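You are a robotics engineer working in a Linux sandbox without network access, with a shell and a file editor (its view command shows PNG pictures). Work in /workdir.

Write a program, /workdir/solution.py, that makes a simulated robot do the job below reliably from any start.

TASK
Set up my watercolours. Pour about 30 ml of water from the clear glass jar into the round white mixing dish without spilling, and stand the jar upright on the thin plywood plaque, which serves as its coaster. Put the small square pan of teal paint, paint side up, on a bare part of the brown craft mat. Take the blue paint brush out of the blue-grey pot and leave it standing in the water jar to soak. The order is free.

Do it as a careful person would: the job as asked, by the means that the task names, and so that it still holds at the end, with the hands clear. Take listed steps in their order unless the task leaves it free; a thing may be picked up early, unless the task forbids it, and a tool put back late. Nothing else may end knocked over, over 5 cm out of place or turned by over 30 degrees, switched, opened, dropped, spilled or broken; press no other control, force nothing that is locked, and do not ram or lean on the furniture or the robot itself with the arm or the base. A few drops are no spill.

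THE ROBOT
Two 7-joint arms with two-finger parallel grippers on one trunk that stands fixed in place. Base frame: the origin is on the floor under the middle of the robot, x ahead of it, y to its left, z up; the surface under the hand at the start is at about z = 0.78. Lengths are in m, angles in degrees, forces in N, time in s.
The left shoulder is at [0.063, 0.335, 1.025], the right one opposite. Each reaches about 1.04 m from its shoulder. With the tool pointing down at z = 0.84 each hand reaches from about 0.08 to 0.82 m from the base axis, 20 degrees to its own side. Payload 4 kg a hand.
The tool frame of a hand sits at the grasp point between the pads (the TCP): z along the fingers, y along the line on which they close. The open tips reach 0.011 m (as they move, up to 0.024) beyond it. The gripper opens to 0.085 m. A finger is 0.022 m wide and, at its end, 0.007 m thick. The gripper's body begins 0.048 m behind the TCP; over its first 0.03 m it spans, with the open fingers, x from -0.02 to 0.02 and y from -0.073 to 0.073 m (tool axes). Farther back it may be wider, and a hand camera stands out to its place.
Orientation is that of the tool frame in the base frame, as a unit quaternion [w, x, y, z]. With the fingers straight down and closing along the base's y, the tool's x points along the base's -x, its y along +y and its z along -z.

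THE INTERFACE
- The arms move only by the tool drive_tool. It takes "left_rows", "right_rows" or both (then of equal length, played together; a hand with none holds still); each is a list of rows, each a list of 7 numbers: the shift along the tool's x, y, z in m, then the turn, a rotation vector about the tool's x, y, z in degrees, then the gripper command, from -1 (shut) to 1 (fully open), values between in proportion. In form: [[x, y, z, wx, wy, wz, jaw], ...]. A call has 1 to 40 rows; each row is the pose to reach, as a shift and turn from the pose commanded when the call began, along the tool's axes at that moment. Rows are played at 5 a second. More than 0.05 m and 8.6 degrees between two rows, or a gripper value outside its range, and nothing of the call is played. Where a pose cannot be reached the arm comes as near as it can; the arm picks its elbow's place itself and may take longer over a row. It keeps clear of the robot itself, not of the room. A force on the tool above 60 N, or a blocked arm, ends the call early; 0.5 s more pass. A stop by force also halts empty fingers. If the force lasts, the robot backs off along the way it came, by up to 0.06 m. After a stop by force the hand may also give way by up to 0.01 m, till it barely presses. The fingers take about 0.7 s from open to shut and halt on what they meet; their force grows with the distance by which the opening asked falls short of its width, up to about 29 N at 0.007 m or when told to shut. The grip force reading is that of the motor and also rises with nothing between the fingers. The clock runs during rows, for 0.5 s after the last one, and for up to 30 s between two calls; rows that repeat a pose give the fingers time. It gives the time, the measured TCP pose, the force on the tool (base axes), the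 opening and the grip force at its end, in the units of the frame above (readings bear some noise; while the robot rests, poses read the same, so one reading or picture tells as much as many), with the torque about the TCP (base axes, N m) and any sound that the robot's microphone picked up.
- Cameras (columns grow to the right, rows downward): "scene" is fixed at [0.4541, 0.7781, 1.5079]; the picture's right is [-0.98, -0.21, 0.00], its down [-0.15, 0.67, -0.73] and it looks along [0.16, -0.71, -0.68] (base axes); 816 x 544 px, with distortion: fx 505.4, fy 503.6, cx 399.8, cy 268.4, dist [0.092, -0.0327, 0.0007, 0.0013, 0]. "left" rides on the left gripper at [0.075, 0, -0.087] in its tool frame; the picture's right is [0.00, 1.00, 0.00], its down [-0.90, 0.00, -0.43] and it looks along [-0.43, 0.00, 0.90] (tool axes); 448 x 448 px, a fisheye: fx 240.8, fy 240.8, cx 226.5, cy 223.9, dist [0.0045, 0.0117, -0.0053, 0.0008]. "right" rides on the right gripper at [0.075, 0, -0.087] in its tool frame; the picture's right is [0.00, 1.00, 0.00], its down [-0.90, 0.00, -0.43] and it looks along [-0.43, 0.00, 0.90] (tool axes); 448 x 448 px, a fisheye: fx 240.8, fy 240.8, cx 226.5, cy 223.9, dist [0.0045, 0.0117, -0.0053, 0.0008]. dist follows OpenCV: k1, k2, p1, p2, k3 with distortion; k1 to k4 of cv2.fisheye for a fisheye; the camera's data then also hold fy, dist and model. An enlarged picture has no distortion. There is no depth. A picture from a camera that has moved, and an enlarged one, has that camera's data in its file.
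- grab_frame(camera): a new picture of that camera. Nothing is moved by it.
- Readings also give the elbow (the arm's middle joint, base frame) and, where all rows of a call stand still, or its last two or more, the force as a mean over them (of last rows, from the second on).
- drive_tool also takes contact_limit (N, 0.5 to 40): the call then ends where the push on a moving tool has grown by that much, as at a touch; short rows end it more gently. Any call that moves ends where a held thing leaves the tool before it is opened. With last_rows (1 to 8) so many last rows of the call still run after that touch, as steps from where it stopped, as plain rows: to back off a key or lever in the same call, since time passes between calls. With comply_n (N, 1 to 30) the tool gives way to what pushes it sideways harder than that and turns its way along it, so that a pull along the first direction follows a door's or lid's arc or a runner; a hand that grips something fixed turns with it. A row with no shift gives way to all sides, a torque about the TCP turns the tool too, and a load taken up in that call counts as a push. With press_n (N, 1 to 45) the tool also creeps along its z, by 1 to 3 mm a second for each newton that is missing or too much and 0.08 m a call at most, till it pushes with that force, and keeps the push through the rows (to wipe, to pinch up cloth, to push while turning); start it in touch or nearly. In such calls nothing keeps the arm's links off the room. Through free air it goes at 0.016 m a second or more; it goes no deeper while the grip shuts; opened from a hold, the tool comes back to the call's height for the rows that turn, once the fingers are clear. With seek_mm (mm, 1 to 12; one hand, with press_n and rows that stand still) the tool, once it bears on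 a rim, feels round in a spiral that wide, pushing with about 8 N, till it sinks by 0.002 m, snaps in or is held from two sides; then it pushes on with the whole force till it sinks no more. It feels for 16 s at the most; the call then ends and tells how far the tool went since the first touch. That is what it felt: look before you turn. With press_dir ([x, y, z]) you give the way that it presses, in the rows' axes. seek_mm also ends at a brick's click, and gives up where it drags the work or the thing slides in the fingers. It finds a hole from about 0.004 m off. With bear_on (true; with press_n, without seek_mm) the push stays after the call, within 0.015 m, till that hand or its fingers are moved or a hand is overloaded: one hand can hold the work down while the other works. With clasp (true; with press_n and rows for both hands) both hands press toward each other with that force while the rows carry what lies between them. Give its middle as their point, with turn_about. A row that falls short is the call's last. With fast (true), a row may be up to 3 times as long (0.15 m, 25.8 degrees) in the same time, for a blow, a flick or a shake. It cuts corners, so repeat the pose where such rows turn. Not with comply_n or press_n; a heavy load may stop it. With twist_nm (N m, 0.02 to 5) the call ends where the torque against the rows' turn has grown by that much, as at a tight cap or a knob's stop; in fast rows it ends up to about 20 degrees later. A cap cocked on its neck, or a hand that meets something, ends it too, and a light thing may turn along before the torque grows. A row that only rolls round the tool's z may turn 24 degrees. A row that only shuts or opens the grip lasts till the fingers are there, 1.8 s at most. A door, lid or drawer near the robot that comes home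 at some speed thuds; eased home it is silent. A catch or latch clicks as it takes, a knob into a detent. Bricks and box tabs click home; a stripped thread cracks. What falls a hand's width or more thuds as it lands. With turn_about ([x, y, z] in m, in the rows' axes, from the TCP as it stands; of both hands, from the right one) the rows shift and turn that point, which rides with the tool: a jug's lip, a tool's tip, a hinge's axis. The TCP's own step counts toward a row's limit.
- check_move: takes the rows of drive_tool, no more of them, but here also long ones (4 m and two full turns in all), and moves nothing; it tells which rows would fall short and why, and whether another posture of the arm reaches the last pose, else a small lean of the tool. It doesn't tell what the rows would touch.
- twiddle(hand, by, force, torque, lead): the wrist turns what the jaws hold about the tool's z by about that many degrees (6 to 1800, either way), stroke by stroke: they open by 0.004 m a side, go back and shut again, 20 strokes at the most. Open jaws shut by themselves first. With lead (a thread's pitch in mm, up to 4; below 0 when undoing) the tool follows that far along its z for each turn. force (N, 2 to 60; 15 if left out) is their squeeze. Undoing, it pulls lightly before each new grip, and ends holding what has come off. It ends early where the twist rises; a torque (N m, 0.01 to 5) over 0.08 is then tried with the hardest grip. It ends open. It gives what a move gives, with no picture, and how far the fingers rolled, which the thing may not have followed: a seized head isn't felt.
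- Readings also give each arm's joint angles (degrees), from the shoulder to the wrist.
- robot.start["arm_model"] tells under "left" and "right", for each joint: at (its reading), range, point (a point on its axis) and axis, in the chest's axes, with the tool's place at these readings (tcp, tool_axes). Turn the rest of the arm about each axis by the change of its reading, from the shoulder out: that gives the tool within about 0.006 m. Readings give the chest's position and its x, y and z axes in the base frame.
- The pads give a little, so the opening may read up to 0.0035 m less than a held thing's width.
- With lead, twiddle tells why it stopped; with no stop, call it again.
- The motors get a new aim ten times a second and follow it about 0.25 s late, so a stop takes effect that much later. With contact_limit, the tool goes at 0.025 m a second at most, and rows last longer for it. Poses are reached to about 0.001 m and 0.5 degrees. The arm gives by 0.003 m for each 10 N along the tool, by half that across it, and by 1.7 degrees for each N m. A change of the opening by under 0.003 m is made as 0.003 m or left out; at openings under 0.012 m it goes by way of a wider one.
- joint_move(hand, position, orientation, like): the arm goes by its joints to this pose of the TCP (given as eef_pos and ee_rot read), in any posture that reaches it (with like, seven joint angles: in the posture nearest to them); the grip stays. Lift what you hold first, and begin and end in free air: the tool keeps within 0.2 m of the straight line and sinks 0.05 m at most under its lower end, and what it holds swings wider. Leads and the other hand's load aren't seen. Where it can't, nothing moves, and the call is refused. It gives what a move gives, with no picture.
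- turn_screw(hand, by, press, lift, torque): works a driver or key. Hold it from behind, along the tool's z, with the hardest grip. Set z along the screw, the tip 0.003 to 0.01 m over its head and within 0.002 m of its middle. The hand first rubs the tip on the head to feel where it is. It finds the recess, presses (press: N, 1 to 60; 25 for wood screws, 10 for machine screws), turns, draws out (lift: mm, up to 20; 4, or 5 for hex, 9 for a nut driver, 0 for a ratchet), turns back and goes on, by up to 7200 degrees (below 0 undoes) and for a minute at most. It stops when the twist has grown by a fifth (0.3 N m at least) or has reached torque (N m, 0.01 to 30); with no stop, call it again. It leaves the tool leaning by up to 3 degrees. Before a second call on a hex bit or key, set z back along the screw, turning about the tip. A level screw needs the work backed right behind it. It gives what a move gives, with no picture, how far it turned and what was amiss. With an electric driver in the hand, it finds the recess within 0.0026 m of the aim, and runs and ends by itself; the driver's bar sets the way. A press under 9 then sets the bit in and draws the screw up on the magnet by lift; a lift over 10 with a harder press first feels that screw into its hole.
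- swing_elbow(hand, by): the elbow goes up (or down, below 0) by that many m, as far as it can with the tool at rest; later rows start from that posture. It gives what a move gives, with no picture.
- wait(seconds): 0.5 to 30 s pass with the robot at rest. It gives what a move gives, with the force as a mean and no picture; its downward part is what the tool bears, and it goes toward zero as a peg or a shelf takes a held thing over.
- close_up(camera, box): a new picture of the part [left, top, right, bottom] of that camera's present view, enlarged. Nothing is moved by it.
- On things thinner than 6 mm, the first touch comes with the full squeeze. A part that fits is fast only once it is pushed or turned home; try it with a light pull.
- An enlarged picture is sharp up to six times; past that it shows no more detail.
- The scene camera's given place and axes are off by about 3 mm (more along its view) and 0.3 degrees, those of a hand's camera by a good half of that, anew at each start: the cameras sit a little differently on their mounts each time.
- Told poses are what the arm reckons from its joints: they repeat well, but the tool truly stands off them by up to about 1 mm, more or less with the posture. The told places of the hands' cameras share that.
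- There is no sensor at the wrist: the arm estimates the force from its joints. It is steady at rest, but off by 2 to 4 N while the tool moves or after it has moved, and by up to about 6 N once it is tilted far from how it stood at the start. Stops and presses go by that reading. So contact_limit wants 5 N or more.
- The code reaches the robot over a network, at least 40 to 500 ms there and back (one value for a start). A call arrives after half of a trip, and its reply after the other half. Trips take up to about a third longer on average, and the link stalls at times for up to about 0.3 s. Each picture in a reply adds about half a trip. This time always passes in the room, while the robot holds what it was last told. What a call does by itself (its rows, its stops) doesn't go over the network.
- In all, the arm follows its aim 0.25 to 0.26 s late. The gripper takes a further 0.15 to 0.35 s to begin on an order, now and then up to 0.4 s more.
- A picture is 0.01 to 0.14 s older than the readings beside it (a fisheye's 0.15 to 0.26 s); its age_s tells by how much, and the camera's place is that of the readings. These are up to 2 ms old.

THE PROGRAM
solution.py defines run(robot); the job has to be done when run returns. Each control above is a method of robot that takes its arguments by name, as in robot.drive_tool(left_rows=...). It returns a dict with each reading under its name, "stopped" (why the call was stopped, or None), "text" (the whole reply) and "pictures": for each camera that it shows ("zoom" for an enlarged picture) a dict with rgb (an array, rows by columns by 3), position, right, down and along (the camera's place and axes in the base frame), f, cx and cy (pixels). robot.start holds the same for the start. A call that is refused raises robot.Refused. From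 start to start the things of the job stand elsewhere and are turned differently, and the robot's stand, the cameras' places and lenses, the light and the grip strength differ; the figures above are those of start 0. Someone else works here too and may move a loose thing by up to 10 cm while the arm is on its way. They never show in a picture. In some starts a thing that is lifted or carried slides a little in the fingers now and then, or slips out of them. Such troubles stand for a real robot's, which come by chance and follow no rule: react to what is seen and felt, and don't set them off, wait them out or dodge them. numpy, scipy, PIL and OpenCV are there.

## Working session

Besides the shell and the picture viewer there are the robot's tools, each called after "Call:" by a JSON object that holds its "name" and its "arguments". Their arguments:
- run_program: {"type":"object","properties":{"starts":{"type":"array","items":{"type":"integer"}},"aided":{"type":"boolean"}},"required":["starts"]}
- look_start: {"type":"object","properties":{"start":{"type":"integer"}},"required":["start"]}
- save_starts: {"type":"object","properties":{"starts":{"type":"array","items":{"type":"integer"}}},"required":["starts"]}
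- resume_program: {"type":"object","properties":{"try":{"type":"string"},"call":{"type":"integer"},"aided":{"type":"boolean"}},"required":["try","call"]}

Start 0 reads:
t: 0.0
left_eef_pos: [0.3587, 0.1136, 1.1438]
left_ee_rot: [0.0, 0.0, 1.0, 0.0]
left_force: [0.0, 0.0, 0.0]
left_ft_torque: [0.0, 0.0, 0.0]
left_gripper_width: 0.0851
left_grasp_force: 0.2
left_joint angles: [29.7, 7.7, -7.2, 80.3, 0.9, 92.1, 143.2]
left_elbow: [0.1109, 0.307, 1.4421]
right_eef_pos: [0.4142, -0.2003, 1.1245]
right_ee_rot: [0.001, 0.0, 1.0, 0.002]
right_force: [0.0, 0.0, 0.0]
right_ft_torque: [0.0, 0.0, 0.0]
right_gripper_width: 0.0851
right_grasp_force: 0.0
right_joint angles: [-20.2, 14.2, -52.4, 81.5, 11.0, 89.6, 148.5]
right_elbow: [0.149, -0.3711, 1.434]
chest position: [0.0001, -0.0001, 1.0248]
chest axes: [[1.0, -0.0002, 0.0], [0.0002, 1.0, 0.0], [0.0, 0.0, 1.0]]
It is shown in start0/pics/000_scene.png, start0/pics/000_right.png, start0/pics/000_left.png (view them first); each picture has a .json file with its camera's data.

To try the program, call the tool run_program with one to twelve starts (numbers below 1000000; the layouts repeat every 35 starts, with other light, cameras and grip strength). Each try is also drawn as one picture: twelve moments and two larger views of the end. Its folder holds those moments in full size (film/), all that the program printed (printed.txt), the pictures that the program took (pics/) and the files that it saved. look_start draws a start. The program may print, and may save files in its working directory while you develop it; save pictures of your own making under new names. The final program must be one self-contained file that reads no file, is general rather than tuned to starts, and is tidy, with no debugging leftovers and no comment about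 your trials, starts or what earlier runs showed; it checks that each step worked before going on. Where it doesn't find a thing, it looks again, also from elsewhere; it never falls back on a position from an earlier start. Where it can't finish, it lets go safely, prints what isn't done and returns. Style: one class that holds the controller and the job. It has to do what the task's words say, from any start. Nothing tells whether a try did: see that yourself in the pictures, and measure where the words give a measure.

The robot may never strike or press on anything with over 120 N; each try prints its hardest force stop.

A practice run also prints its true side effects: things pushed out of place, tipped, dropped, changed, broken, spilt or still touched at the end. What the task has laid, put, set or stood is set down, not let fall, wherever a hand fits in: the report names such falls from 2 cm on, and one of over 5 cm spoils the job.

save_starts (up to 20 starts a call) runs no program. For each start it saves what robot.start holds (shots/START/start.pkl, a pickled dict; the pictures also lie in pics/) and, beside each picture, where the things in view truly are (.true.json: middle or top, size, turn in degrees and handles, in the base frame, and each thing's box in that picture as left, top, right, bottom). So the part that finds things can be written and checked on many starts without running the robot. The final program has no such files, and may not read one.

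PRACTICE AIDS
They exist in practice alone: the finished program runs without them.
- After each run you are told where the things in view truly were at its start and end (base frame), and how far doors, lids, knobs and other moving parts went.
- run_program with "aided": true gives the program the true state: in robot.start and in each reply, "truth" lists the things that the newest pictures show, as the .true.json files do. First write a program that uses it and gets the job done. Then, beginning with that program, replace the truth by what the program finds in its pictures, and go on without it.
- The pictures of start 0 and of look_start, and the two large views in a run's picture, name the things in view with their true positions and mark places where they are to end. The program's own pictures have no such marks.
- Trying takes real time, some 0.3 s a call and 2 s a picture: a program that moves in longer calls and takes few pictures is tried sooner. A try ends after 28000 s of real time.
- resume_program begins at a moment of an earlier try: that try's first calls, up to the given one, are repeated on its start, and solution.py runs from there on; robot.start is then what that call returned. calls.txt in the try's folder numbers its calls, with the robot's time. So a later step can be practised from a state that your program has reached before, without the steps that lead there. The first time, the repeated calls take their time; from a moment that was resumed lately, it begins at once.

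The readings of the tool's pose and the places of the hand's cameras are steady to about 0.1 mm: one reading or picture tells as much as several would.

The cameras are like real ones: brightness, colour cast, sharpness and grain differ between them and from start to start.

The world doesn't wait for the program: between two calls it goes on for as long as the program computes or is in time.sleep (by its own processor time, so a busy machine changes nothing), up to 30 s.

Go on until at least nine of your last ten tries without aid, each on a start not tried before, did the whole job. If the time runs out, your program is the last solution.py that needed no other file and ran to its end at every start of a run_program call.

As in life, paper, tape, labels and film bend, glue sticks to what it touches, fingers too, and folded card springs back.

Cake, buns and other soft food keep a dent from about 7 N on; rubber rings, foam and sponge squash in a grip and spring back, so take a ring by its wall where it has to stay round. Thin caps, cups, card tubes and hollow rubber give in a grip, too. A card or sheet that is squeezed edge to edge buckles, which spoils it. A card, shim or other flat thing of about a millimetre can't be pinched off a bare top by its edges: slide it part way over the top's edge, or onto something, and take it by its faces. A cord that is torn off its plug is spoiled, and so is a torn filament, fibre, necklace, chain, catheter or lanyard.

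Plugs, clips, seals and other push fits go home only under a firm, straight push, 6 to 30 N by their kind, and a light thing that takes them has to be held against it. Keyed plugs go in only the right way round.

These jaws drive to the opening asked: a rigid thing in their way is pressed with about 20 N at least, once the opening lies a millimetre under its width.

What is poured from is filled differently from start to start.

```bash
cd /workdir; ls -laR . | head -50; cat start0/pics/*.json; nproc; python3 -V
```

```text
.:
total 16
drwxr-xr-x  4 agent agent 4096 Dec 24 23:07 .
drwxr-xr-x 22 root  root  4096 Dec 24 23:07 ..
drwxr-xr-x  2 agent agent 4096 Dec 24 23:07 pics
drwxr-xr-x  3 agent agent 4096 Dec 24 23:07 start0

./pics:
total 8
drwxr-xr-x 2 agent agent 4096 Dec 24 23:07 .
drwxr-xr-x 4 agent agent 4096 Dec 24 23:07 ..

./start0:
total 12
drwxr-xr-x 3 agent agent 4096 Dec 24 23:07 .
drwxr-xr-x 4 agent agent 4096 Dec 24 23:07 ..
drwxr-xr-x 2 agent agent 4096 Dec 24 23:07 pics

./start0/pics:
total 1160
drwxr-xr-x 2 agent agent   4096 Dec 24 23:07 .
drwxr-xr-x 3 agent agent   4096 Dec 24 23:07 ..
-rw-r--r-- 1 agent agent    270 Jan  1  1970 000_left.json
-rw-r--r-- 1 agent agent 315781 Jan  1  1970 000_left.png
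-rw-r--r-- 1 agent agent    271 Jan  1  1970 000_right.json
-rw-r--r-- 1 agent agent 282331 Jan  1  1970 000_right.png
-rw-r--r-- 1 agent agent    275 Jan  1  1970 000_scene.json
-rw-r--r-- 1 agent agent 563582 Jan  1  1970 000_scene.png
{"position": [0.2841, 0.1121, 1.231], "right": [-0.001, 1.0, -0.0001], "down": [0.9029, 0.0009, 0.4299], "along": [0.4299, 0.0003, -0.9029], "f": 240.8, "cx": 226.5, "cy": 223.9, "fy": 240.8, "dist": [0.0045, 0.0117, -0.0053, 0.0008], "model": "fisheye", "age_s": 0.192}{"position": [0.3374, -0.2006, 1.2114], "right": [-0.0005, 1.0, 0.0039], "down": [0.902, -0.0012, 0.4316], "along": [0.4316, 0.0037, -0.902], "f": 240.8, "cx": 226.5, "cy": 223.9, "fy": 240.8, "dist": [0.0045, 0.0117, -0.0053, 0.0008], "model": "fisheye", "age_s": 0.195}{"position": [0.4541, 0.7781, 1.5079], "right": [-0.9767, -0.2145, 0.0], "down": [-0.1468, 0.6681, -0.7294], "along": [0.1565, -0.7125, -0.684], "f": 505.4, "cx": 399.8, "cy": 268.4, "fy": 503.6, "dist": [0.092, -0.0327, 0.0007, 0.0013, 0], "model": "radial", "age_s": 0.109}2
Python 3.13.15
```

View /workdir/start0/pics/000_scene.png

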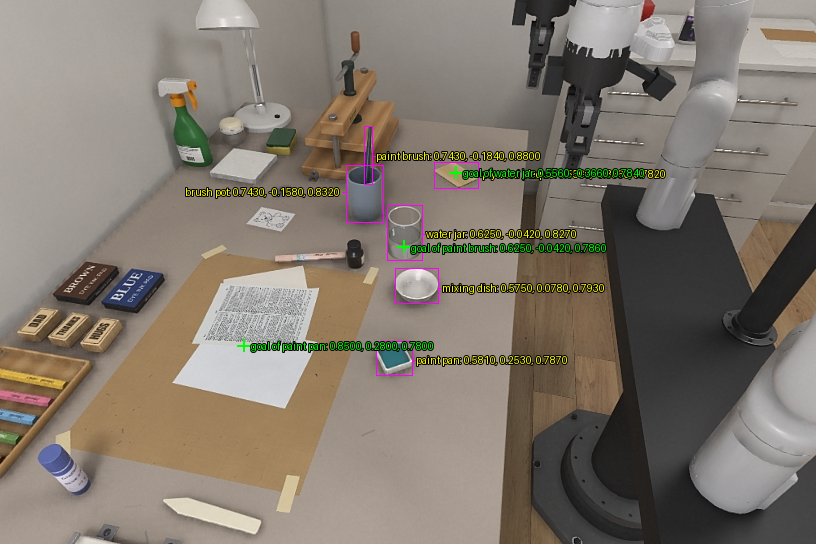

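View /workdir/start0/pics/000_left.png

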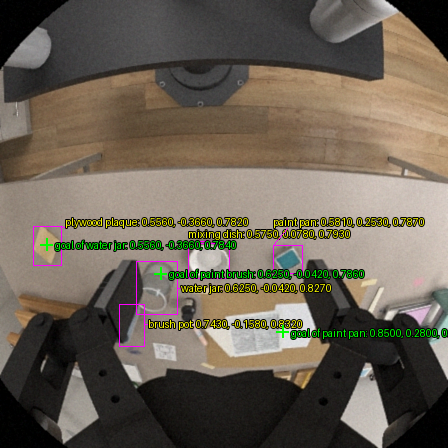

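View /workdir/start0/pics/000_right.png

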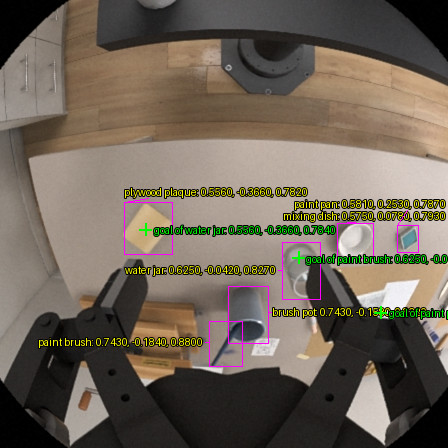

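Call:
{"name": "save_starts", "arguments": {"starts": [0,1,2,3,4,5,6,7,8,9,10,11,12,13,14,15,16,17,18,19]}}

```text
shots/0: start.pkl, pics/000_scene.true.json, pics/000_right.true.json, pics/000_left.true.json
shots/1: start.pkl, pics/000_scene.true.json, pics/000_right.true.json, pics/000_left.true.json
shots/2: start.pkl, pics/000_scene.true.json, pics/000_right.true.json, pics/000_left.true.json
shots/3: start.pkl, pics/000_scene.true.json, pics/000_right.true.json, pics/000_left.true.json
shots/4: start.pkl, pics/000_scene.true.json, pics/000_right.true.json, pics/000_left.true.json
shots/5: start.pkl, pics/000_scene.true.json, pics/000_right.true.json, pics/000_left.true.json
shots/6: start.pkl, pics/000_scene.true.json, pics/000_right.true.json, pics/000_left.true.json
shots/7: start.pkl, pics/000_scene.true.json, pics/000_right.true.json, pics/000_left.true.json
shots/8: start.pkl, pics/000_scene.true.json, pics/000_right.true.json, pics/000_left.true.json
shots/9: start.pkl, pics/000_scene.true.json, pics/000_right.true.json, pics/000_left.true.json
shots/10: start.pkl, pics/000_scene.true.json, pics/000_right.true.json, pics/000_left.true.json
shots/11: start.pkl, pics/000_scene.true.json, pics/000_right.true.json, pics/000_left.true.json
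shots/12: start.pkl, pics/000_scene.true.json, pics/000_right.true.json, pics/000_left.true.json
shots/13: start.pkl, pics/000_scene.true.json, pics/000_right.true.json, pics/000_left.true.json
shots/14: start.pkl, pics/000_scene.true.json, pics/000_right.true.json, pics/000_left.true.json
shots/15: start.pkl, pics/000_scene.true.json, pics/000_right.true.json, pics/000_left.true.json
shots/16: start.pkl, pics/000_scene.true.json, pics/000_right.true.json, pics/000_left.true.json
shots/17: start.pkl, pics/000_scene.true.json, pics/000_right.true.json, pics/000_left.true.json
shots/18: start.pkl, pics/000_scene.true.json, pics/000_right.true.json, pics/000_left.true.json
shots/19: start.pkl, pics/000_scene.true.json, pics/000_right.true.json, pics/000_left.true.json
```

```bash
cd /workdir; ls -R shots/0; cat shots/0/pics/000_scene.true.json; python3 -c "
import pickle
d=pickle.load(open('shots/0/start.pkl','rb'))
for k,v in d.items():
    if k=='pictures':
        for c,p in v.items(): print(c,{a:(b if a!='rgb' else b.shape) for a,b in p.items()})
    else: print(k,v)
"; pip list 2>/dev/null; free -g
```

```text
shots/0:
pics
start.pkl

shots/0/pics:
000_left.json
000_left.png
000_left.true.json
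000_right.json
000_right.png
000_right.true.json
000_scene.json
000_scene.png
000_scene.true.json
{"time_s": 0.0, "things": [{"name": "water jar", "centre": [0.625, -0.042, 0.827], "size": [0.074, 0.074, 0.095], "yaw": -100.0, "tilt": 0, "foot_top_z": [0.78, 0.875], "box": [387, 205, 422, 260]}, {"name": "mixing dish", "centre": [0.575, 0.078, 0.793], "size": [0.086, 0.084, 0.026], "yaw": -8.0, "tilt": 0, "foot_top_z": [0.78, 0.806], "box": [395, 268, 438, 303]}, {"name": "front plaque face", "top": [0.556, -0.366, 0.784], "size": [0.09, 0.06], "yaw": 142.0}, {"name": "paint pan", "centre": [0.581, 0.253, 0.787], "size": [0.05, 0.05, 0.015], "yaw": 125.0, "tilt": 0, "foot_top_z": [0.78, 0.795], "box": [376, 341, 412, 375]}, {"name": "craft mat", "top": [0.85, 0.28, 0.78], "size": [0.42, 0.34], "yaw": -90.0}, {"name": "paint brush", "centre": [0.743, -0.184, 0.88], "size": [0.015, 0.015, 0.2], "yaw": -90.0, "tilt": 26, "foot_top_z": [0.787, 0.974], "box": [364, 126, 372, 184]}, {"name": "water jar", "top": [0.625, -0.042, 0.786], "size": [0.051, 0.051], "yaw": -100.0}, {"name": "plywood plaque", "centre": [0.556, -0.366, 0.782], "size": [0.1, 0.07, 0.004], "yaw": 139.0, "tilt": 0, "foot_top_z": [0.78, 0.784], "box": [434, 162, 478, 188]}, {"name": "brush pot", "centre": [0.743, -0.158, 0.832], "size": [0.08, 0.08, 0.105], "yaw": -90.0, "tilt": 0, "foot_top_z": [0.78, 0.885], "box": [346, 165, 383, 222]}]}stopped None
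text t: 0.0
left_eef_pos: [0.3587, 0.1136, 1.1438]
left_ee_rot: [0.0, 0.0, 1.0, 0.0]
left_force: [0.0, 0.0, 0.0]
left_ft_torque: [0.0, 0.0, 0.0]
left_gripper_width: 0.0851
left_grasp_force: 0.2
left_joint angles: [29.7, 7.7, -7.2, 80.3, 0.9, 92.1, 143.2]
left_elbow: [0.1109, 0.307, 1.4421]
right_eef_pos: [0.4142, -0.2003, 1.1245]
right_ee_rot: [0.001, 0.0, 1.0, 0.002]
right_force: [0.0, 0.0, 0.0]
right_ft_torque: [0.0, 0.0, 0.0]
right_gripper_width: 0.0851
right_grasp_force: 0.0
right_joint angles: [-20.2, 14.2, -52.4, 81.5, 11.0, 89.6, 148.5]
right_elbow: [0.149, -0.3711, 1.434]
chest position: [0.0001, -0.0001, 1.0248]
chest axes: [[1.0, -0.0002, 0.0], [0.0002, 1.0, 0.0], [0.0, 0.0, 1.0]]
t 0.0
left_eef_pos [0.3587, 0.1136, 1.1438]
left_ee_rot [0.0, 0.0, 1.0, 0.0]
left_force [0.0, 0.0, 0.0]
left_ft_torque [0.0, 0.0, 0.0]
left_gripper_width 0.0851
left_grasp_force 0.2
left_joint angles [29.7, 7.7, -7.2, 80.3, 0.9, 92.1, 143.2]
left_elbow [0.1109, 0.307, 1.4421]
right_eef_pos [0.4142, -0.2003, 1.1245]
right_ee_rot [0.001, 0.0, 1.0, 0.002]
right_force [0.0, 0.0, 0.0]
right_ft_torque [0.0, 0.0, 0.0]
right_gripper_width 0.0851
right_grasp_force 0.0
right_joint angles [-20.2, 14.2, -52.4, 81.5, 11.0, 89.6, 148.5]
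right_elbow [0.149, -0.3711, 1.434]
chest position [0.0001, -0.0001, 1.0248]
chest axes [[1.0, -0.0002, 0.0], [0.0002, 1.0, 0.0], [0.0, 0.0, 1.0]]
scene {'position': array([0.4541, 0.7781, 1.5079]), 'right': array([-0.9767, -0.2145,  0.    ]), 'down': array([-0.1468,  0.6681, -0.7294]), 'along': array([ 0.1565, -0.7125, -0.684 ]), 'f': 505.4, 'cx': 399.8, 'cy': 268.4, 'fy': 503.6, 'dist': array([ 0.092 , -0.0327,  0.0007,  0.0013,  0.    ]), 'model': 'radial', 'age_s': 0.109, 'rgb': (544, 816, 3)}
right {'position': array([ 0.3374, -0.2006,  1.2114]), 'right': array([-5.0e-04,  1.0e+00,  3.9e-03]), 'down': array([ 0.902 , -0.0012,  0.4316]), 'along': array([ 0.4316,  0.0037, -0.902 ]), 'f': 240.8, 'cx': 226.5, 'cy': 223.9, 'fy': 240.8, 'dist': array([ 0.0045,  0.0117, -0.0053,  0.0008]), 'model': 'fisheye', 'age_s': 0.195, 'rgb': (448, 448, 3)}
left {'position': array([0.2841, 0.1121, 1.231 ]), 'right': array([-1.e-03,  1.e+00, -1.e-04]), 'down': array([9.029e-01, 9.000e-04, 4.299e-01]), 'along': array([ 4.299e-01,  3.000e-04, -9.029e-01]), 'f': 240.8, 'cx': 226.5, 'cy': 223.9, 'fy': 240.8, 'dist': array([ 0.0045,  0.0117, -0.0053,  0.0008]), 'model': 'fisheye', 'age_s': 0.192, 'rgb': (448, 448, 3)}
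arm_model {'left': {'at': [29.69, 7.73, -7.17, 80.27, 0.94, 92.11, 143.2], 'range': [[-175.0, 175.0], [-126.0, 126.0], [-175.0, 175.0], [2.0, 145.0], [-175.0, 175.0], [-117.0, 117.0], [-175.0, 175.0]], 'point': [[0.06, 0.33, -0.1284], [0.0627, 0.3347, 0.0], [0.0904, 0.3262, 0.2085], [0.1112, 0.3071, 0.417], [0.2742, 0.1773, 0.4247], [0.3589, 0.1138, 0.4285], [0.3587, 0.1137, 0.261]], 'axis': [[0.0, 0.0, -1.0], [0.4953, 0.8687, 0.0], [0.1168, -0.0666, 0.9909], [0.5989, 0.8007, -0.0168], [0.8006, -0.5981, 0.036], [0.5985, 0.8012, -0.0003], [-0.0009, 0.0003, -1.0]], 'slides': [False, False, False, False, False, False, False], 'tcp': [0.3585, 0.1138, 0.119], 'tool_axes': [[-1.0, -0.0007, 0.0009], [-0.0007, 1.0, 0.0003], [-0.0009, 0.0003, -1.0]]}, 'right': {'at': [-20.15, 14.15, -52.42, 81.49, 11.02, 89.6, 148.53], 'range': [[-175.0, 175.0], [-126.0, 126.0], [-175.0, 175.0], [2.0, 145.0], [-175.0, 175.0], [-117.0, 117.0], [-175.0, 175.0]], 'point': [[0.06, -0.33, -0.1284], [0.0581, -0.335, 0.0], [0.1042, -0.3588, 0.204], [0.1493, -0.3711, 0.4092], [0.3238, -0.257, 0.4096], [0.4141, -0.2016, 0.4092], [0.4142, -0.2008, 0.2417]], 'axis': [[0.0, 0.0, 1.0], [0.3445, 0.9388, 0.0], [-0.2296, 0.0842, -0.9696], [-0.5113, 0.8373, 0.1938], [-0.853, -0.5219, 0.004], [-0.5219, 0.853, 0.0027], [-0.0011, -0.0039, 1.0]], 'slides': [False, False, False, False, False, False, False], 'tcp': [0.4143, -0.2002, 0.0997], 'tool_axes': [[-1.0, 0.0002, -0.0011], [0.0002, 1.0, 0.0039], [0.0011, 0.0039, -1.0]]}}
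               total        used        free      shared  buff/cache   available
Mem:               3           0           3           0           0           3
Swap:              0           0           0
```

Call:
{"name": "save_starts", "arguments": {"starts": [20,21,22,23,24,25,26,27,28,29,30,31,32,33,34]}}

```text
shots/20: start.pkl, pics/000_scene.true.json, pics/000_right.true.json, pics/000_left.true.json
shots/21: start.pkl, pics/000_scene.true.json, pics/000_right.true.json, pics/000_left.true.json
shots/22: start.pkl, pics/000_scene.true.json, pics/000_right.true.json, pics/000_left.true.json
shots/23: start.pkl, pics/000_scene.true.json, pics/000_right.true.json, pics/000_left.true.json
shots/24: start.pkl, pics/000_scene.true.json, pics/000_right.true.json, pics/000_left.true.json
shots/25: start.pkl, pics/000_scene.true.json, pics/000_right.true.json, pics/000_left.true.json
shots/26: start.pkl, pics/000_scene.true.json, pics/000_right.true.json, pics/000_left.true.json
shots/27: start.pkl, pics/000_scene.true.json, pics/000_right.true.json, pics/000_left.true.json
shots/28: start.pkl, pics/000_scene.true.json, pics/000_right.true.json, pics/000_left.true.json
shots/29: start.pkl, pics/000_scene.true.json, pics/000_right.true.json, pics/000_left.true.json
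shots/30: start.pkl, pics/000_scene.true.json, pics/000_right.true.json, pics/000_left.true.json
shots/31: start.pkl, pics/000_scene.true.json, pics/000_right.true.json, pics/000_left.true.json
shots/32: start.pkl, pics/000_scene.true.json, pics/000_right.true.json, pics/000_left.true.json
shots/33: start.pkl, pics/000_scene.true.json, pics/000_right.true.json, pics/000_left.true.json
shots/34: start.pkl, pics/000_scene.true.json, pics/000_right.true.json, pics/000_left.true.json
```

```bash
cd /workdir; python3 -c "
import numpy, scipy, cv2, PIL; print(numpy.__version__, scipy.__version__, cv2.__version__, PIL.__version__)
import importlib
for m in ['sklearn','torch','matplotlib','skimage','numba','jax']:
    try: importlib.import_module(m); print(m,'ok')
    except Exception as e: print(m,'no')
"; which gcc g++ cc
cat > lst.py <<'E'
import json,pickle,glob,os
for s in sorted(int(x) for x in os.listdir('shots')):
    d=pickle.load(open(f'shots/{s}/start.pkl','rb'))
    T={}
    for c in ['left','right','scene']:
        for t in json.load(open(f'shots/{s}/pics/000_{c}.true.json'))['things']:
            T[(t['name'],'top' in t)]=t
    print(s,'cam',d['pictures']['scene']['position'],'L',d['left_eef_pos'],'R',d['right_eef_pos'],d['chest position'])
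    print('   ',' | '.join(f"{k[0].split()[-1]} {t.get('centre',t.get('top'))} {t['yaw']:.0f}" for k,t in sorted(T.items()) if not (k[1] and k[0]!='craft mat')))
E
python3 lst.py
```

```text
2.3.5 1.16.1 4.12.0 12.3.0
sklearn no
torch no
matplotlib no
skimage no
numba no
jax no
0 cam [0.4541 0.7781 1.5079] L [0.3587, 0.1136, 1.1438] R [0.4142, -0.2003, 1.1245] [0.0001, -0.0001, 1.0248]
    pot [0.743, -0.158, 0.832] -90 | mat [0.85, 0.28, 0.78] -90 | dish [0.575, 0.078, 0.793] -8 | brush [0.743, -0.184, 0.88] -90 | pan [0.581, 0.253, 0.787] 125 | plaque [0.556, -0.366, 0.782] 139 | jar [0.625, -0.042, 0.827] -100
1 cam [1.1149 0.6728 1.4743] L [0.4159, 0.1965, 1.1243] R [0.4402, -0.1345, 1.0793] [-0.0001, 0.0001, 1.0249]
    pot [0.693, -0.158, 0.832] -90 | mat [0.8, 0.28, 0.78] -90 | bottle [0.668, 0.021, 0.806] -140 | cap [0.668, 0.021, 0.829] -140 | dish [0.4, -0.011, 0.793] -96 | brush [0.693, -0.184, 0.88] -90 | pan [0.43, 0.424, 0.787] -162 | plaque [0.533, -0.016, 0.782] 2 | jar [0.536, -0.113, 0.827] 2
2 cam [0.9842 0.4884 1.6544] L [0.4356, 0.1462, 1.0725] R [0.4162, -0.1959, 1.1235] [0.0, -0.0001, 1.0246]which: no gcc in (/usr/local/sbin:/usr/local/bin:/usr/sbin:/usr/bin:/sbin:/bin)
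which: no g++ in (/usr/local/sbin:/usr/local/bin:/usr/sbin:/usr/bin:/sbin:/bin)
which: no cc in (/usr/local/sbin:/usr/local/bin:/usr/sbin:/usr/bin:/sbin:/bin)
Traceback (most recent call last):
  File "/workdir/lst.py", line 9, in <module>
    print('   ',' | '.join(f"{k[0].split()[-1]} {t.get('centre',t.get('top'))} {t['yaw']:.0f}" for k,t in sorted(T.items()) if not (k[1] and k[0]!='craft mat')))
                ~~~~~~~~~~^^^^^^^^^^^^^^^^^^^^^^^^^^^^^^^^^^^^^^^^^^^^^^^^^^^^^^^^^^^^^^^^^^^^^^^^^^^^^^^^^^^^^^^^^^^^^^^^^^^^^^^^^^^^^^^^^^^^^^^^^^^^^^^^^^^^^^
  File "/workdir/lst.py", line 9, in <genexpr>
    print('   ',' | '.join(f"{k[0].split()[-1]} {t.get('centre',t.get('top'))} {t['yaw']:.0f}" for k,t in sorted(T.items()) if not (k[1] and k[0]!='craft mat')))
                                                                                ~^^^^^^^
KeyError: 'yaw'
```

```bash
cd /workdir; cat > lst.py <<'E'
import json,pickle,glob,os,collections
sizes=collections.defaultdict(set)
for s in sorted(int(x) for x in os.listdir('shots')):
    d=pickle.load(open(f'shots/{s}/start.pkl','rb'))
    T={}
    for c in ['left','right','scene']:
        for t in json.load(open(f'shots/{s}/pics/000_{c}.true.json'))['things']:
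            T[(t['name'],'top' in t)]=t
            sizes[(t['name'],'top' in t)].add(tuple(t.get('size',[])))
    g=lambda n,top=False:(lambda t: 'none' if t is None else '%.3f %.3f %4.0f'%(*t.get('centre',t.get('top'))[:2],t.get('yaw',0)))(T.get((n,top)))
    print(s,'cam',d['pictures']['scene']['position'].round(2),'pot',g('brush pot'),'br',g('paint brush'),'mat',g('craft mat',True),'dish',g('mixing dish'),'pan',g('paint pan'),'plq',g('plywood plaque'),'jar',g('water jar'), T[('water jar',False)]['foot_top_z'])
for k,v in sizes.items(): print(k,v)
E
python3 lst.py
python3 -c "
import cv2,numpy as np
for k in range(0,35,9):
    ims=[cv2.imread(f'shots/{s}/pics/000_scene.png') for s in range(k,min(k+9,35))]
    ims=[cv2.resize(i,(660,440),interpolation=cv2.INTER_AREA) for i in ims]
    while len(ims)<9: ims.append(ims[0]*0)
    cv2.imwrite(f'/tmp/m{k}.jpg',np.vstack([np.hstack(ims[i:i+3]) for i in (0,3,6)]))
"
```

```text
0 cam [0.45 0.78 1.51] pot 0.743 -0.158  -90 br 0.743 -0.184  -90 mat 0.850 0.280  -90 dish 0.575 0.078   -8 pan 0.581 0.253  125 plq 0.556 -0.366  139 jar 0.625 -0.042 -100 [0.78, 0.875]
1 cam [1.11 0.67 1.47] pot 0.693 -0.158  -90 br 0.693 -0.184  -90 mat 0.800 0.280  -90 dish 0.400 -0.011  -96 pan 0.430 0.424 -162 plq 0.533 -0.016    2 jar 0.536 -0.113    2 [0.78, 0.875]
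2 cam [0.98 0.49 1.65] pot 0.643 -0.158  -90 br 0.643 -0.183  -90 mat 0.750 0.280  -90 dish 0.514 0.067    1 pan 0.416 0.209  -61 plq 0.405 -0.302  -45 jar 0.492 -0.173 -143 [0.78, 0.875]
3 cam [0.44 0.86 1.42] pot 0.643 -0.158  -90 br 0.643 -0.184  -90 mat 0.750 0.280  -90 dish 0.400 0.113   36 pan 0.351 0.295  -91 plq 0.500 -0.330  130 jar 0.474 -0.080  -56 [0.78, 0.875]
4 cam [1.11 0.36 1.64] pot 0.693 -0.158  -90 br 0.693 -0.183  -90 mat 0.800 0.280  -90 dish 0.551 -0.035  -68 pan 0.507 0.193  -72 plq 0.526 -0.207  -90 jar 0.378 0.010   21 [0.78, 0.875]
5 cam [ 0.97 -0.58  1.49] pot 0.743 -0.158  -90 br 0.743 -0.184  -90 mat 0.850 0.280  -90 dish 0.429 0.007  124 pan 0.467 0.236  -55 plq 0.582 -0.289  -69 jar 0.619 0.056 -168 [0.78, 0.875]
6 cam [ 1.1  -0.65  2.01] pot 0.743 -0.158  -90 br 0.743 -0.184  -90 mat 0.850 0.280  -90 dish 0.469 0.169   -3 pan 0.583 0.282    2 plq none jar 0.582 0.161  -47 [0.78, 0.875]
7 cam [1.06 0.87 1.78] pot 0.643 -0.158  -90 br 0.643 -0.184  -90 mat 0.750 0.280  -90 dish 0.503 0.078  -35 pan 0.522 0.344  106 plq 0.474 -0.328  168 jar 0.332 0.049 -122 [0.78, 0.875]
8 cam [0.69 0.77 1.55] pot 0.693 -0.158  -90 br 0.693 -0.183  -90 mat 0.800 0.280  -90 dish 0.388 -0.070   90 pan 0.579 0.402  101 plq 0.528 -0.317  -56 jar 0.478 0.194 -153 [0.78, 0.875]
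9 cam [1.04 0.7  2.07] pot 0.743 -0.158  -90 br 0.743 -0.184  -90 mat 0.850 0.280  -90 dish 0.457 0.294   76 pan 0.511 0.470   99 plq 0.452 -0.415   52 jar 0.550 -0.106   15 [0.78, 0.875]
10 cam [1.02 0.5  1.7 ] pot 0.693 -0.208  -90 br 0.693 -0.233  -90 mat 0.800 0.230  -90 dish 0.441 0.265  -79 pan 0.447 0.410  158 plq 0.564 -0.178  -68 jar 0.436 -0.169    6 [0.78, 0.875]
11 cam [1.14 0.28 1.73] pot 0.743 -0.208  -90 br 0.743 -0.234  -90 mat 0.850 0.230  -90 dish 0.532 0.068   77 pan 0.438 0.182 -163 plq 0.448 -0.149  126 jar 0.462 -0.322   45 [0.78, 0.875]
12 cam [0.98 0.64 1.58] pot 0.743 -0.158  -90 br 0.743 -0.184  -90 mat 0.850 0.280  -90 dish 0.429 0.207  -87 pan 0.475 0.374   33 plq 0.584 -0.322  -47 jar 0.532 0.116  -85 [0.78, 0.875]
13 cam [ 0.94 -0.47  1.75] pot 0.693 -0.208  -90 br 0.693 -0.234  -90 mat 0.800 0.230  -90 dish 0.404 0.196   60 pan 0.529 0.333  -65 plq 0.489 -0.463   68 jar 0.544 -0.061  105 [0.78, 0.875]
14 cam [0.75 0.7  1.64] pot 0.743 -0.208  -90 br 0.743 -0.234  -90 mat 0.850 0.230  -90 dish 0.593 0.134  -12 pan 0.516 0.397 -173 plq 0.601 -0.191  150 jar 0.463 -0.142   24 [0.78, 0.875]
15 cam [0.92 1.04 1.7 ] pot 0.693 -0.158  -90 br 0.693 -0.184  -90 mat 0.800 0.280  -90 dish 0.537 0.174  -85 pan 0.383 0.283 -121 plq 0.484 -0.391 -178 jar 0.428 -0.133 -151 [0.78, 0.875]
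16 cam [1.05 0.77 1.43] pot 0.643 -0.108  -90 br 0.643 -0.134  -90 mat 0.750 0.330  -90 dish 0.411 0.191   88 pan 0.515 0.327 -175 plq 0.348 -0.150  -16 jar 0.447 -0.033   -4 [0.78, 0.875]
17 cam [0.95 0.85 1.57] pot 0.693 -0.108  -90 br 0.693 -0.133  -90 mat 0.800 0.330  -90 dish 0.478 0.024   58 pan 0.458 0.360 -155 plq 0.571 -0.149   46 jar 0.378 -0.182 -176 [0.78, 0.875]
18 cam [1.06 0.68 1.47] pot 0.643 -0.108  -90 br 0.643 -0.134  -90 mat 0.750 0.330  -90 dish 0.369 0.378 -101 pan 0.517 0.503  172 plq 0.433 -0.324   60 jar 0.387 0.056 -149 [0.78, 0.875]
19 cam [1.07 0.6  1.62] pot 0.693 -0.158  -90 br 0.693 -0.184  -90 mat 0.800 0.280  -90 dish 0.451 0.123 -172 pan 0.408 0.393  -53 plq 0.444 -0.314  103 jar 0.427 -0.176   78 [0.78, 0.875]
20 cam [ 0.99 -0.16  1.67] pot 0.643 -0.108  -90 br 0.643 -0.134  -90 mat 0.750 0.330  -90 dish 0.346 0.023   94 pan 0.302 0.320  -78 plq 0.350 -0.096   59 jar 0.338 0.194    1 [0.78, 0.875]
21 cam [ 0.81 -0.58  1.45] pot 0.643 -0.108  -90 br 0.643 -0.134  -90 mat 0.750 0.330  -90 dish 0.340 0.304  133 pan 0.306 0.105   76 plq 0.511 -0.229 -179 jar 0.421 -0.112 -164 [0.78, 0.875]
22 cam [1.   0.79 1.41] pot 0.693 -0.158  -90 br 0.693 -0.183  -90 mat 0.800 0.280  -90 dish 0.390 0.271  -17 pan 0.401 0.378  171 plq 0.531 -0.188 -129 jar 0.495 -0.018 -111 [0.78, 0.875]
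23 cam [ 0.9  -0.47  1.57] pot 0.693 -0.158  -90 br 0.693 -0.184  -90 mat 0.800 0.280  -90 dish 0.497 0.323  115 pan 0.390 0.363  -19 plq 0.435 -0.178  -89 jar 0.548 0.061  -62 [0.78, 0.875]
24 cam [0.21 0.74 1.55] pot 0.643 -0.158  -90 br 0.643 -0.184  -90 mat 0.750 0.280  -90 dish 0.436 0.207 -113 pan 0.364 0.357   72 plq 0.360 -0.413  -45 jar 0.327 -0.123 -105 [0.78, 0.875]
25 cam [0.63 0.74 1.61] pot none br 0.693 -0.184  -90 mat 0.800 0.280  -90 dish 0.385 0.180  153 pan 0.502 0.465 -179 plq none jar 0.556 -0.018   60 [0.78, 0.875]
26 cam [ 0.93 -0.3   1.74] pot 0.693 -0.158  -90 br 0.693 -0.184  -90 mat 0.800 0.280  -90 dish 0.524 0.010  -14 pan 0.368 0.434    1 plq 0.430 -0.172  -51 jar 0.382 0.044    2 [0.78, 0.875]
27 cam [0.97 0.6  1.52] pot 0.643 -0.208  -90 br 0.643 -0.234  -90 mat 0.750 0.230  -90 dish 0.516 -0.033  165 pan 0.371 0.157  -38 plq 0.359 -0.316  104 jar 0.406 -0.153 -124 [0.78, 0.875]
28 cam [0.97 0.56 1.59] pot 0.643 -0.208  -90 br 0.643 -0.233  -90 mat 0.750 0.230  -90 dish 0.401 0.073 -169 pan 0.466 0.381   11 plq 0.340 -0.262    2 jar 0.512 -0.122   84 [0.78, 0.875]
29 cam [0.97 0.67 1.59] pot 0.693 -0.158  -90 br 0.693 -0.184  -90 mat 0.800 0.280  -90 dish 0.402 -0.063    6 pan 0.406 0.346  -45 plq 0.499 -0.309 -170 jar 0.405 -0.207  178 [0.78, 0.875]
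30 cam [0.65 0.73 1.65] pot 0.743 -0.108  -90 br 0.743 -0.134  -90 mat 0.850 0.330  -90 dish 0.440 0.095  -77 pan 0.557 0.235  -70 plq 0.564 -0.264   21 jar 0.455 -0.017  161 [0.78, 0.875]
31 cam [1.05 0.56 1.55] pot 0.693 -0.208  -90 br 0.693 -0.233  -90 mat 0.800 0.230  -90 dish 0.383 0.179 -170 pan 0.499 0.403   39 plq 0.422 -0.210   45 jar 0.520 0.016   53 [0.78, 0.875]
32 cam [1.07 0.14 1.75] pot 0.643 -0.158  -90 br 0.643 -0.184  -90 mat 0.750 0.280  -90 dish 0.414 0.327  -73 pan 0.317 0.355   81 plq 0.446 -0.326 -105 jar 0.337 -0.193  159 [0.78, 0.875]
33 cam [1.12 0.13 1.69] pot 0.693 -0.158  -90 br 0.693 -0.184  -90 mat 0.800 0.280  -90 dish 0.402 0.250 -139 pan 0.574 0.054  105 plq 0.411 -0.237  136 jar 0.370 -0.110   56 [0.78, 0.875]
34 cam [ 0.88 -0.5   1.59] pot 0.693 -0.108  -90 br 0.693 -0.133  -90 mat 0.800 0.330  -90 dish 0.463 0.181    5 pan 0.488 0.462 -108 plq 0.517 -0.204  -83 jar 0.374 -0.090   63 [0.78, 0.875]
('water jar', False) {(0.074, 0.074, 0.095)}
('mixing dish', False) {(0.086, 0.084, 0.026)}
('front plaque face', True) {(0.09, 0.06)}
('paint pan', False) {(0.05, 0.05, 0.015)}
('craft mat', True) {(0.42, 0.34)}
('paint brush', False) {(0.015, 0.015, 0.2)}
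('water jar', True) {(0.051, 0.051)}
('plywood plaque', False) {(0.1, 0.07, 0.004)}
('brush pot', False) {(0.08, 0.08, 0.105)}
('ink bottle cap', False) {(0.028, 0.028, 0.014)}
('ink bottle', False) {(0.038, 0.038, 0.053)}
('marker', False) {(0.015, 0.014, 0.142)}
('dictionary page', False) {()}
('screw handle', False) {()}
('cream card panel', False) {()}
('white journal card', False) {()}
('press platen', False) {()}
('burnisher', False) {(0.145, 0.022, 0.006)}
('marker cap', False) {(0.015, 0.014, 0.035)}
```

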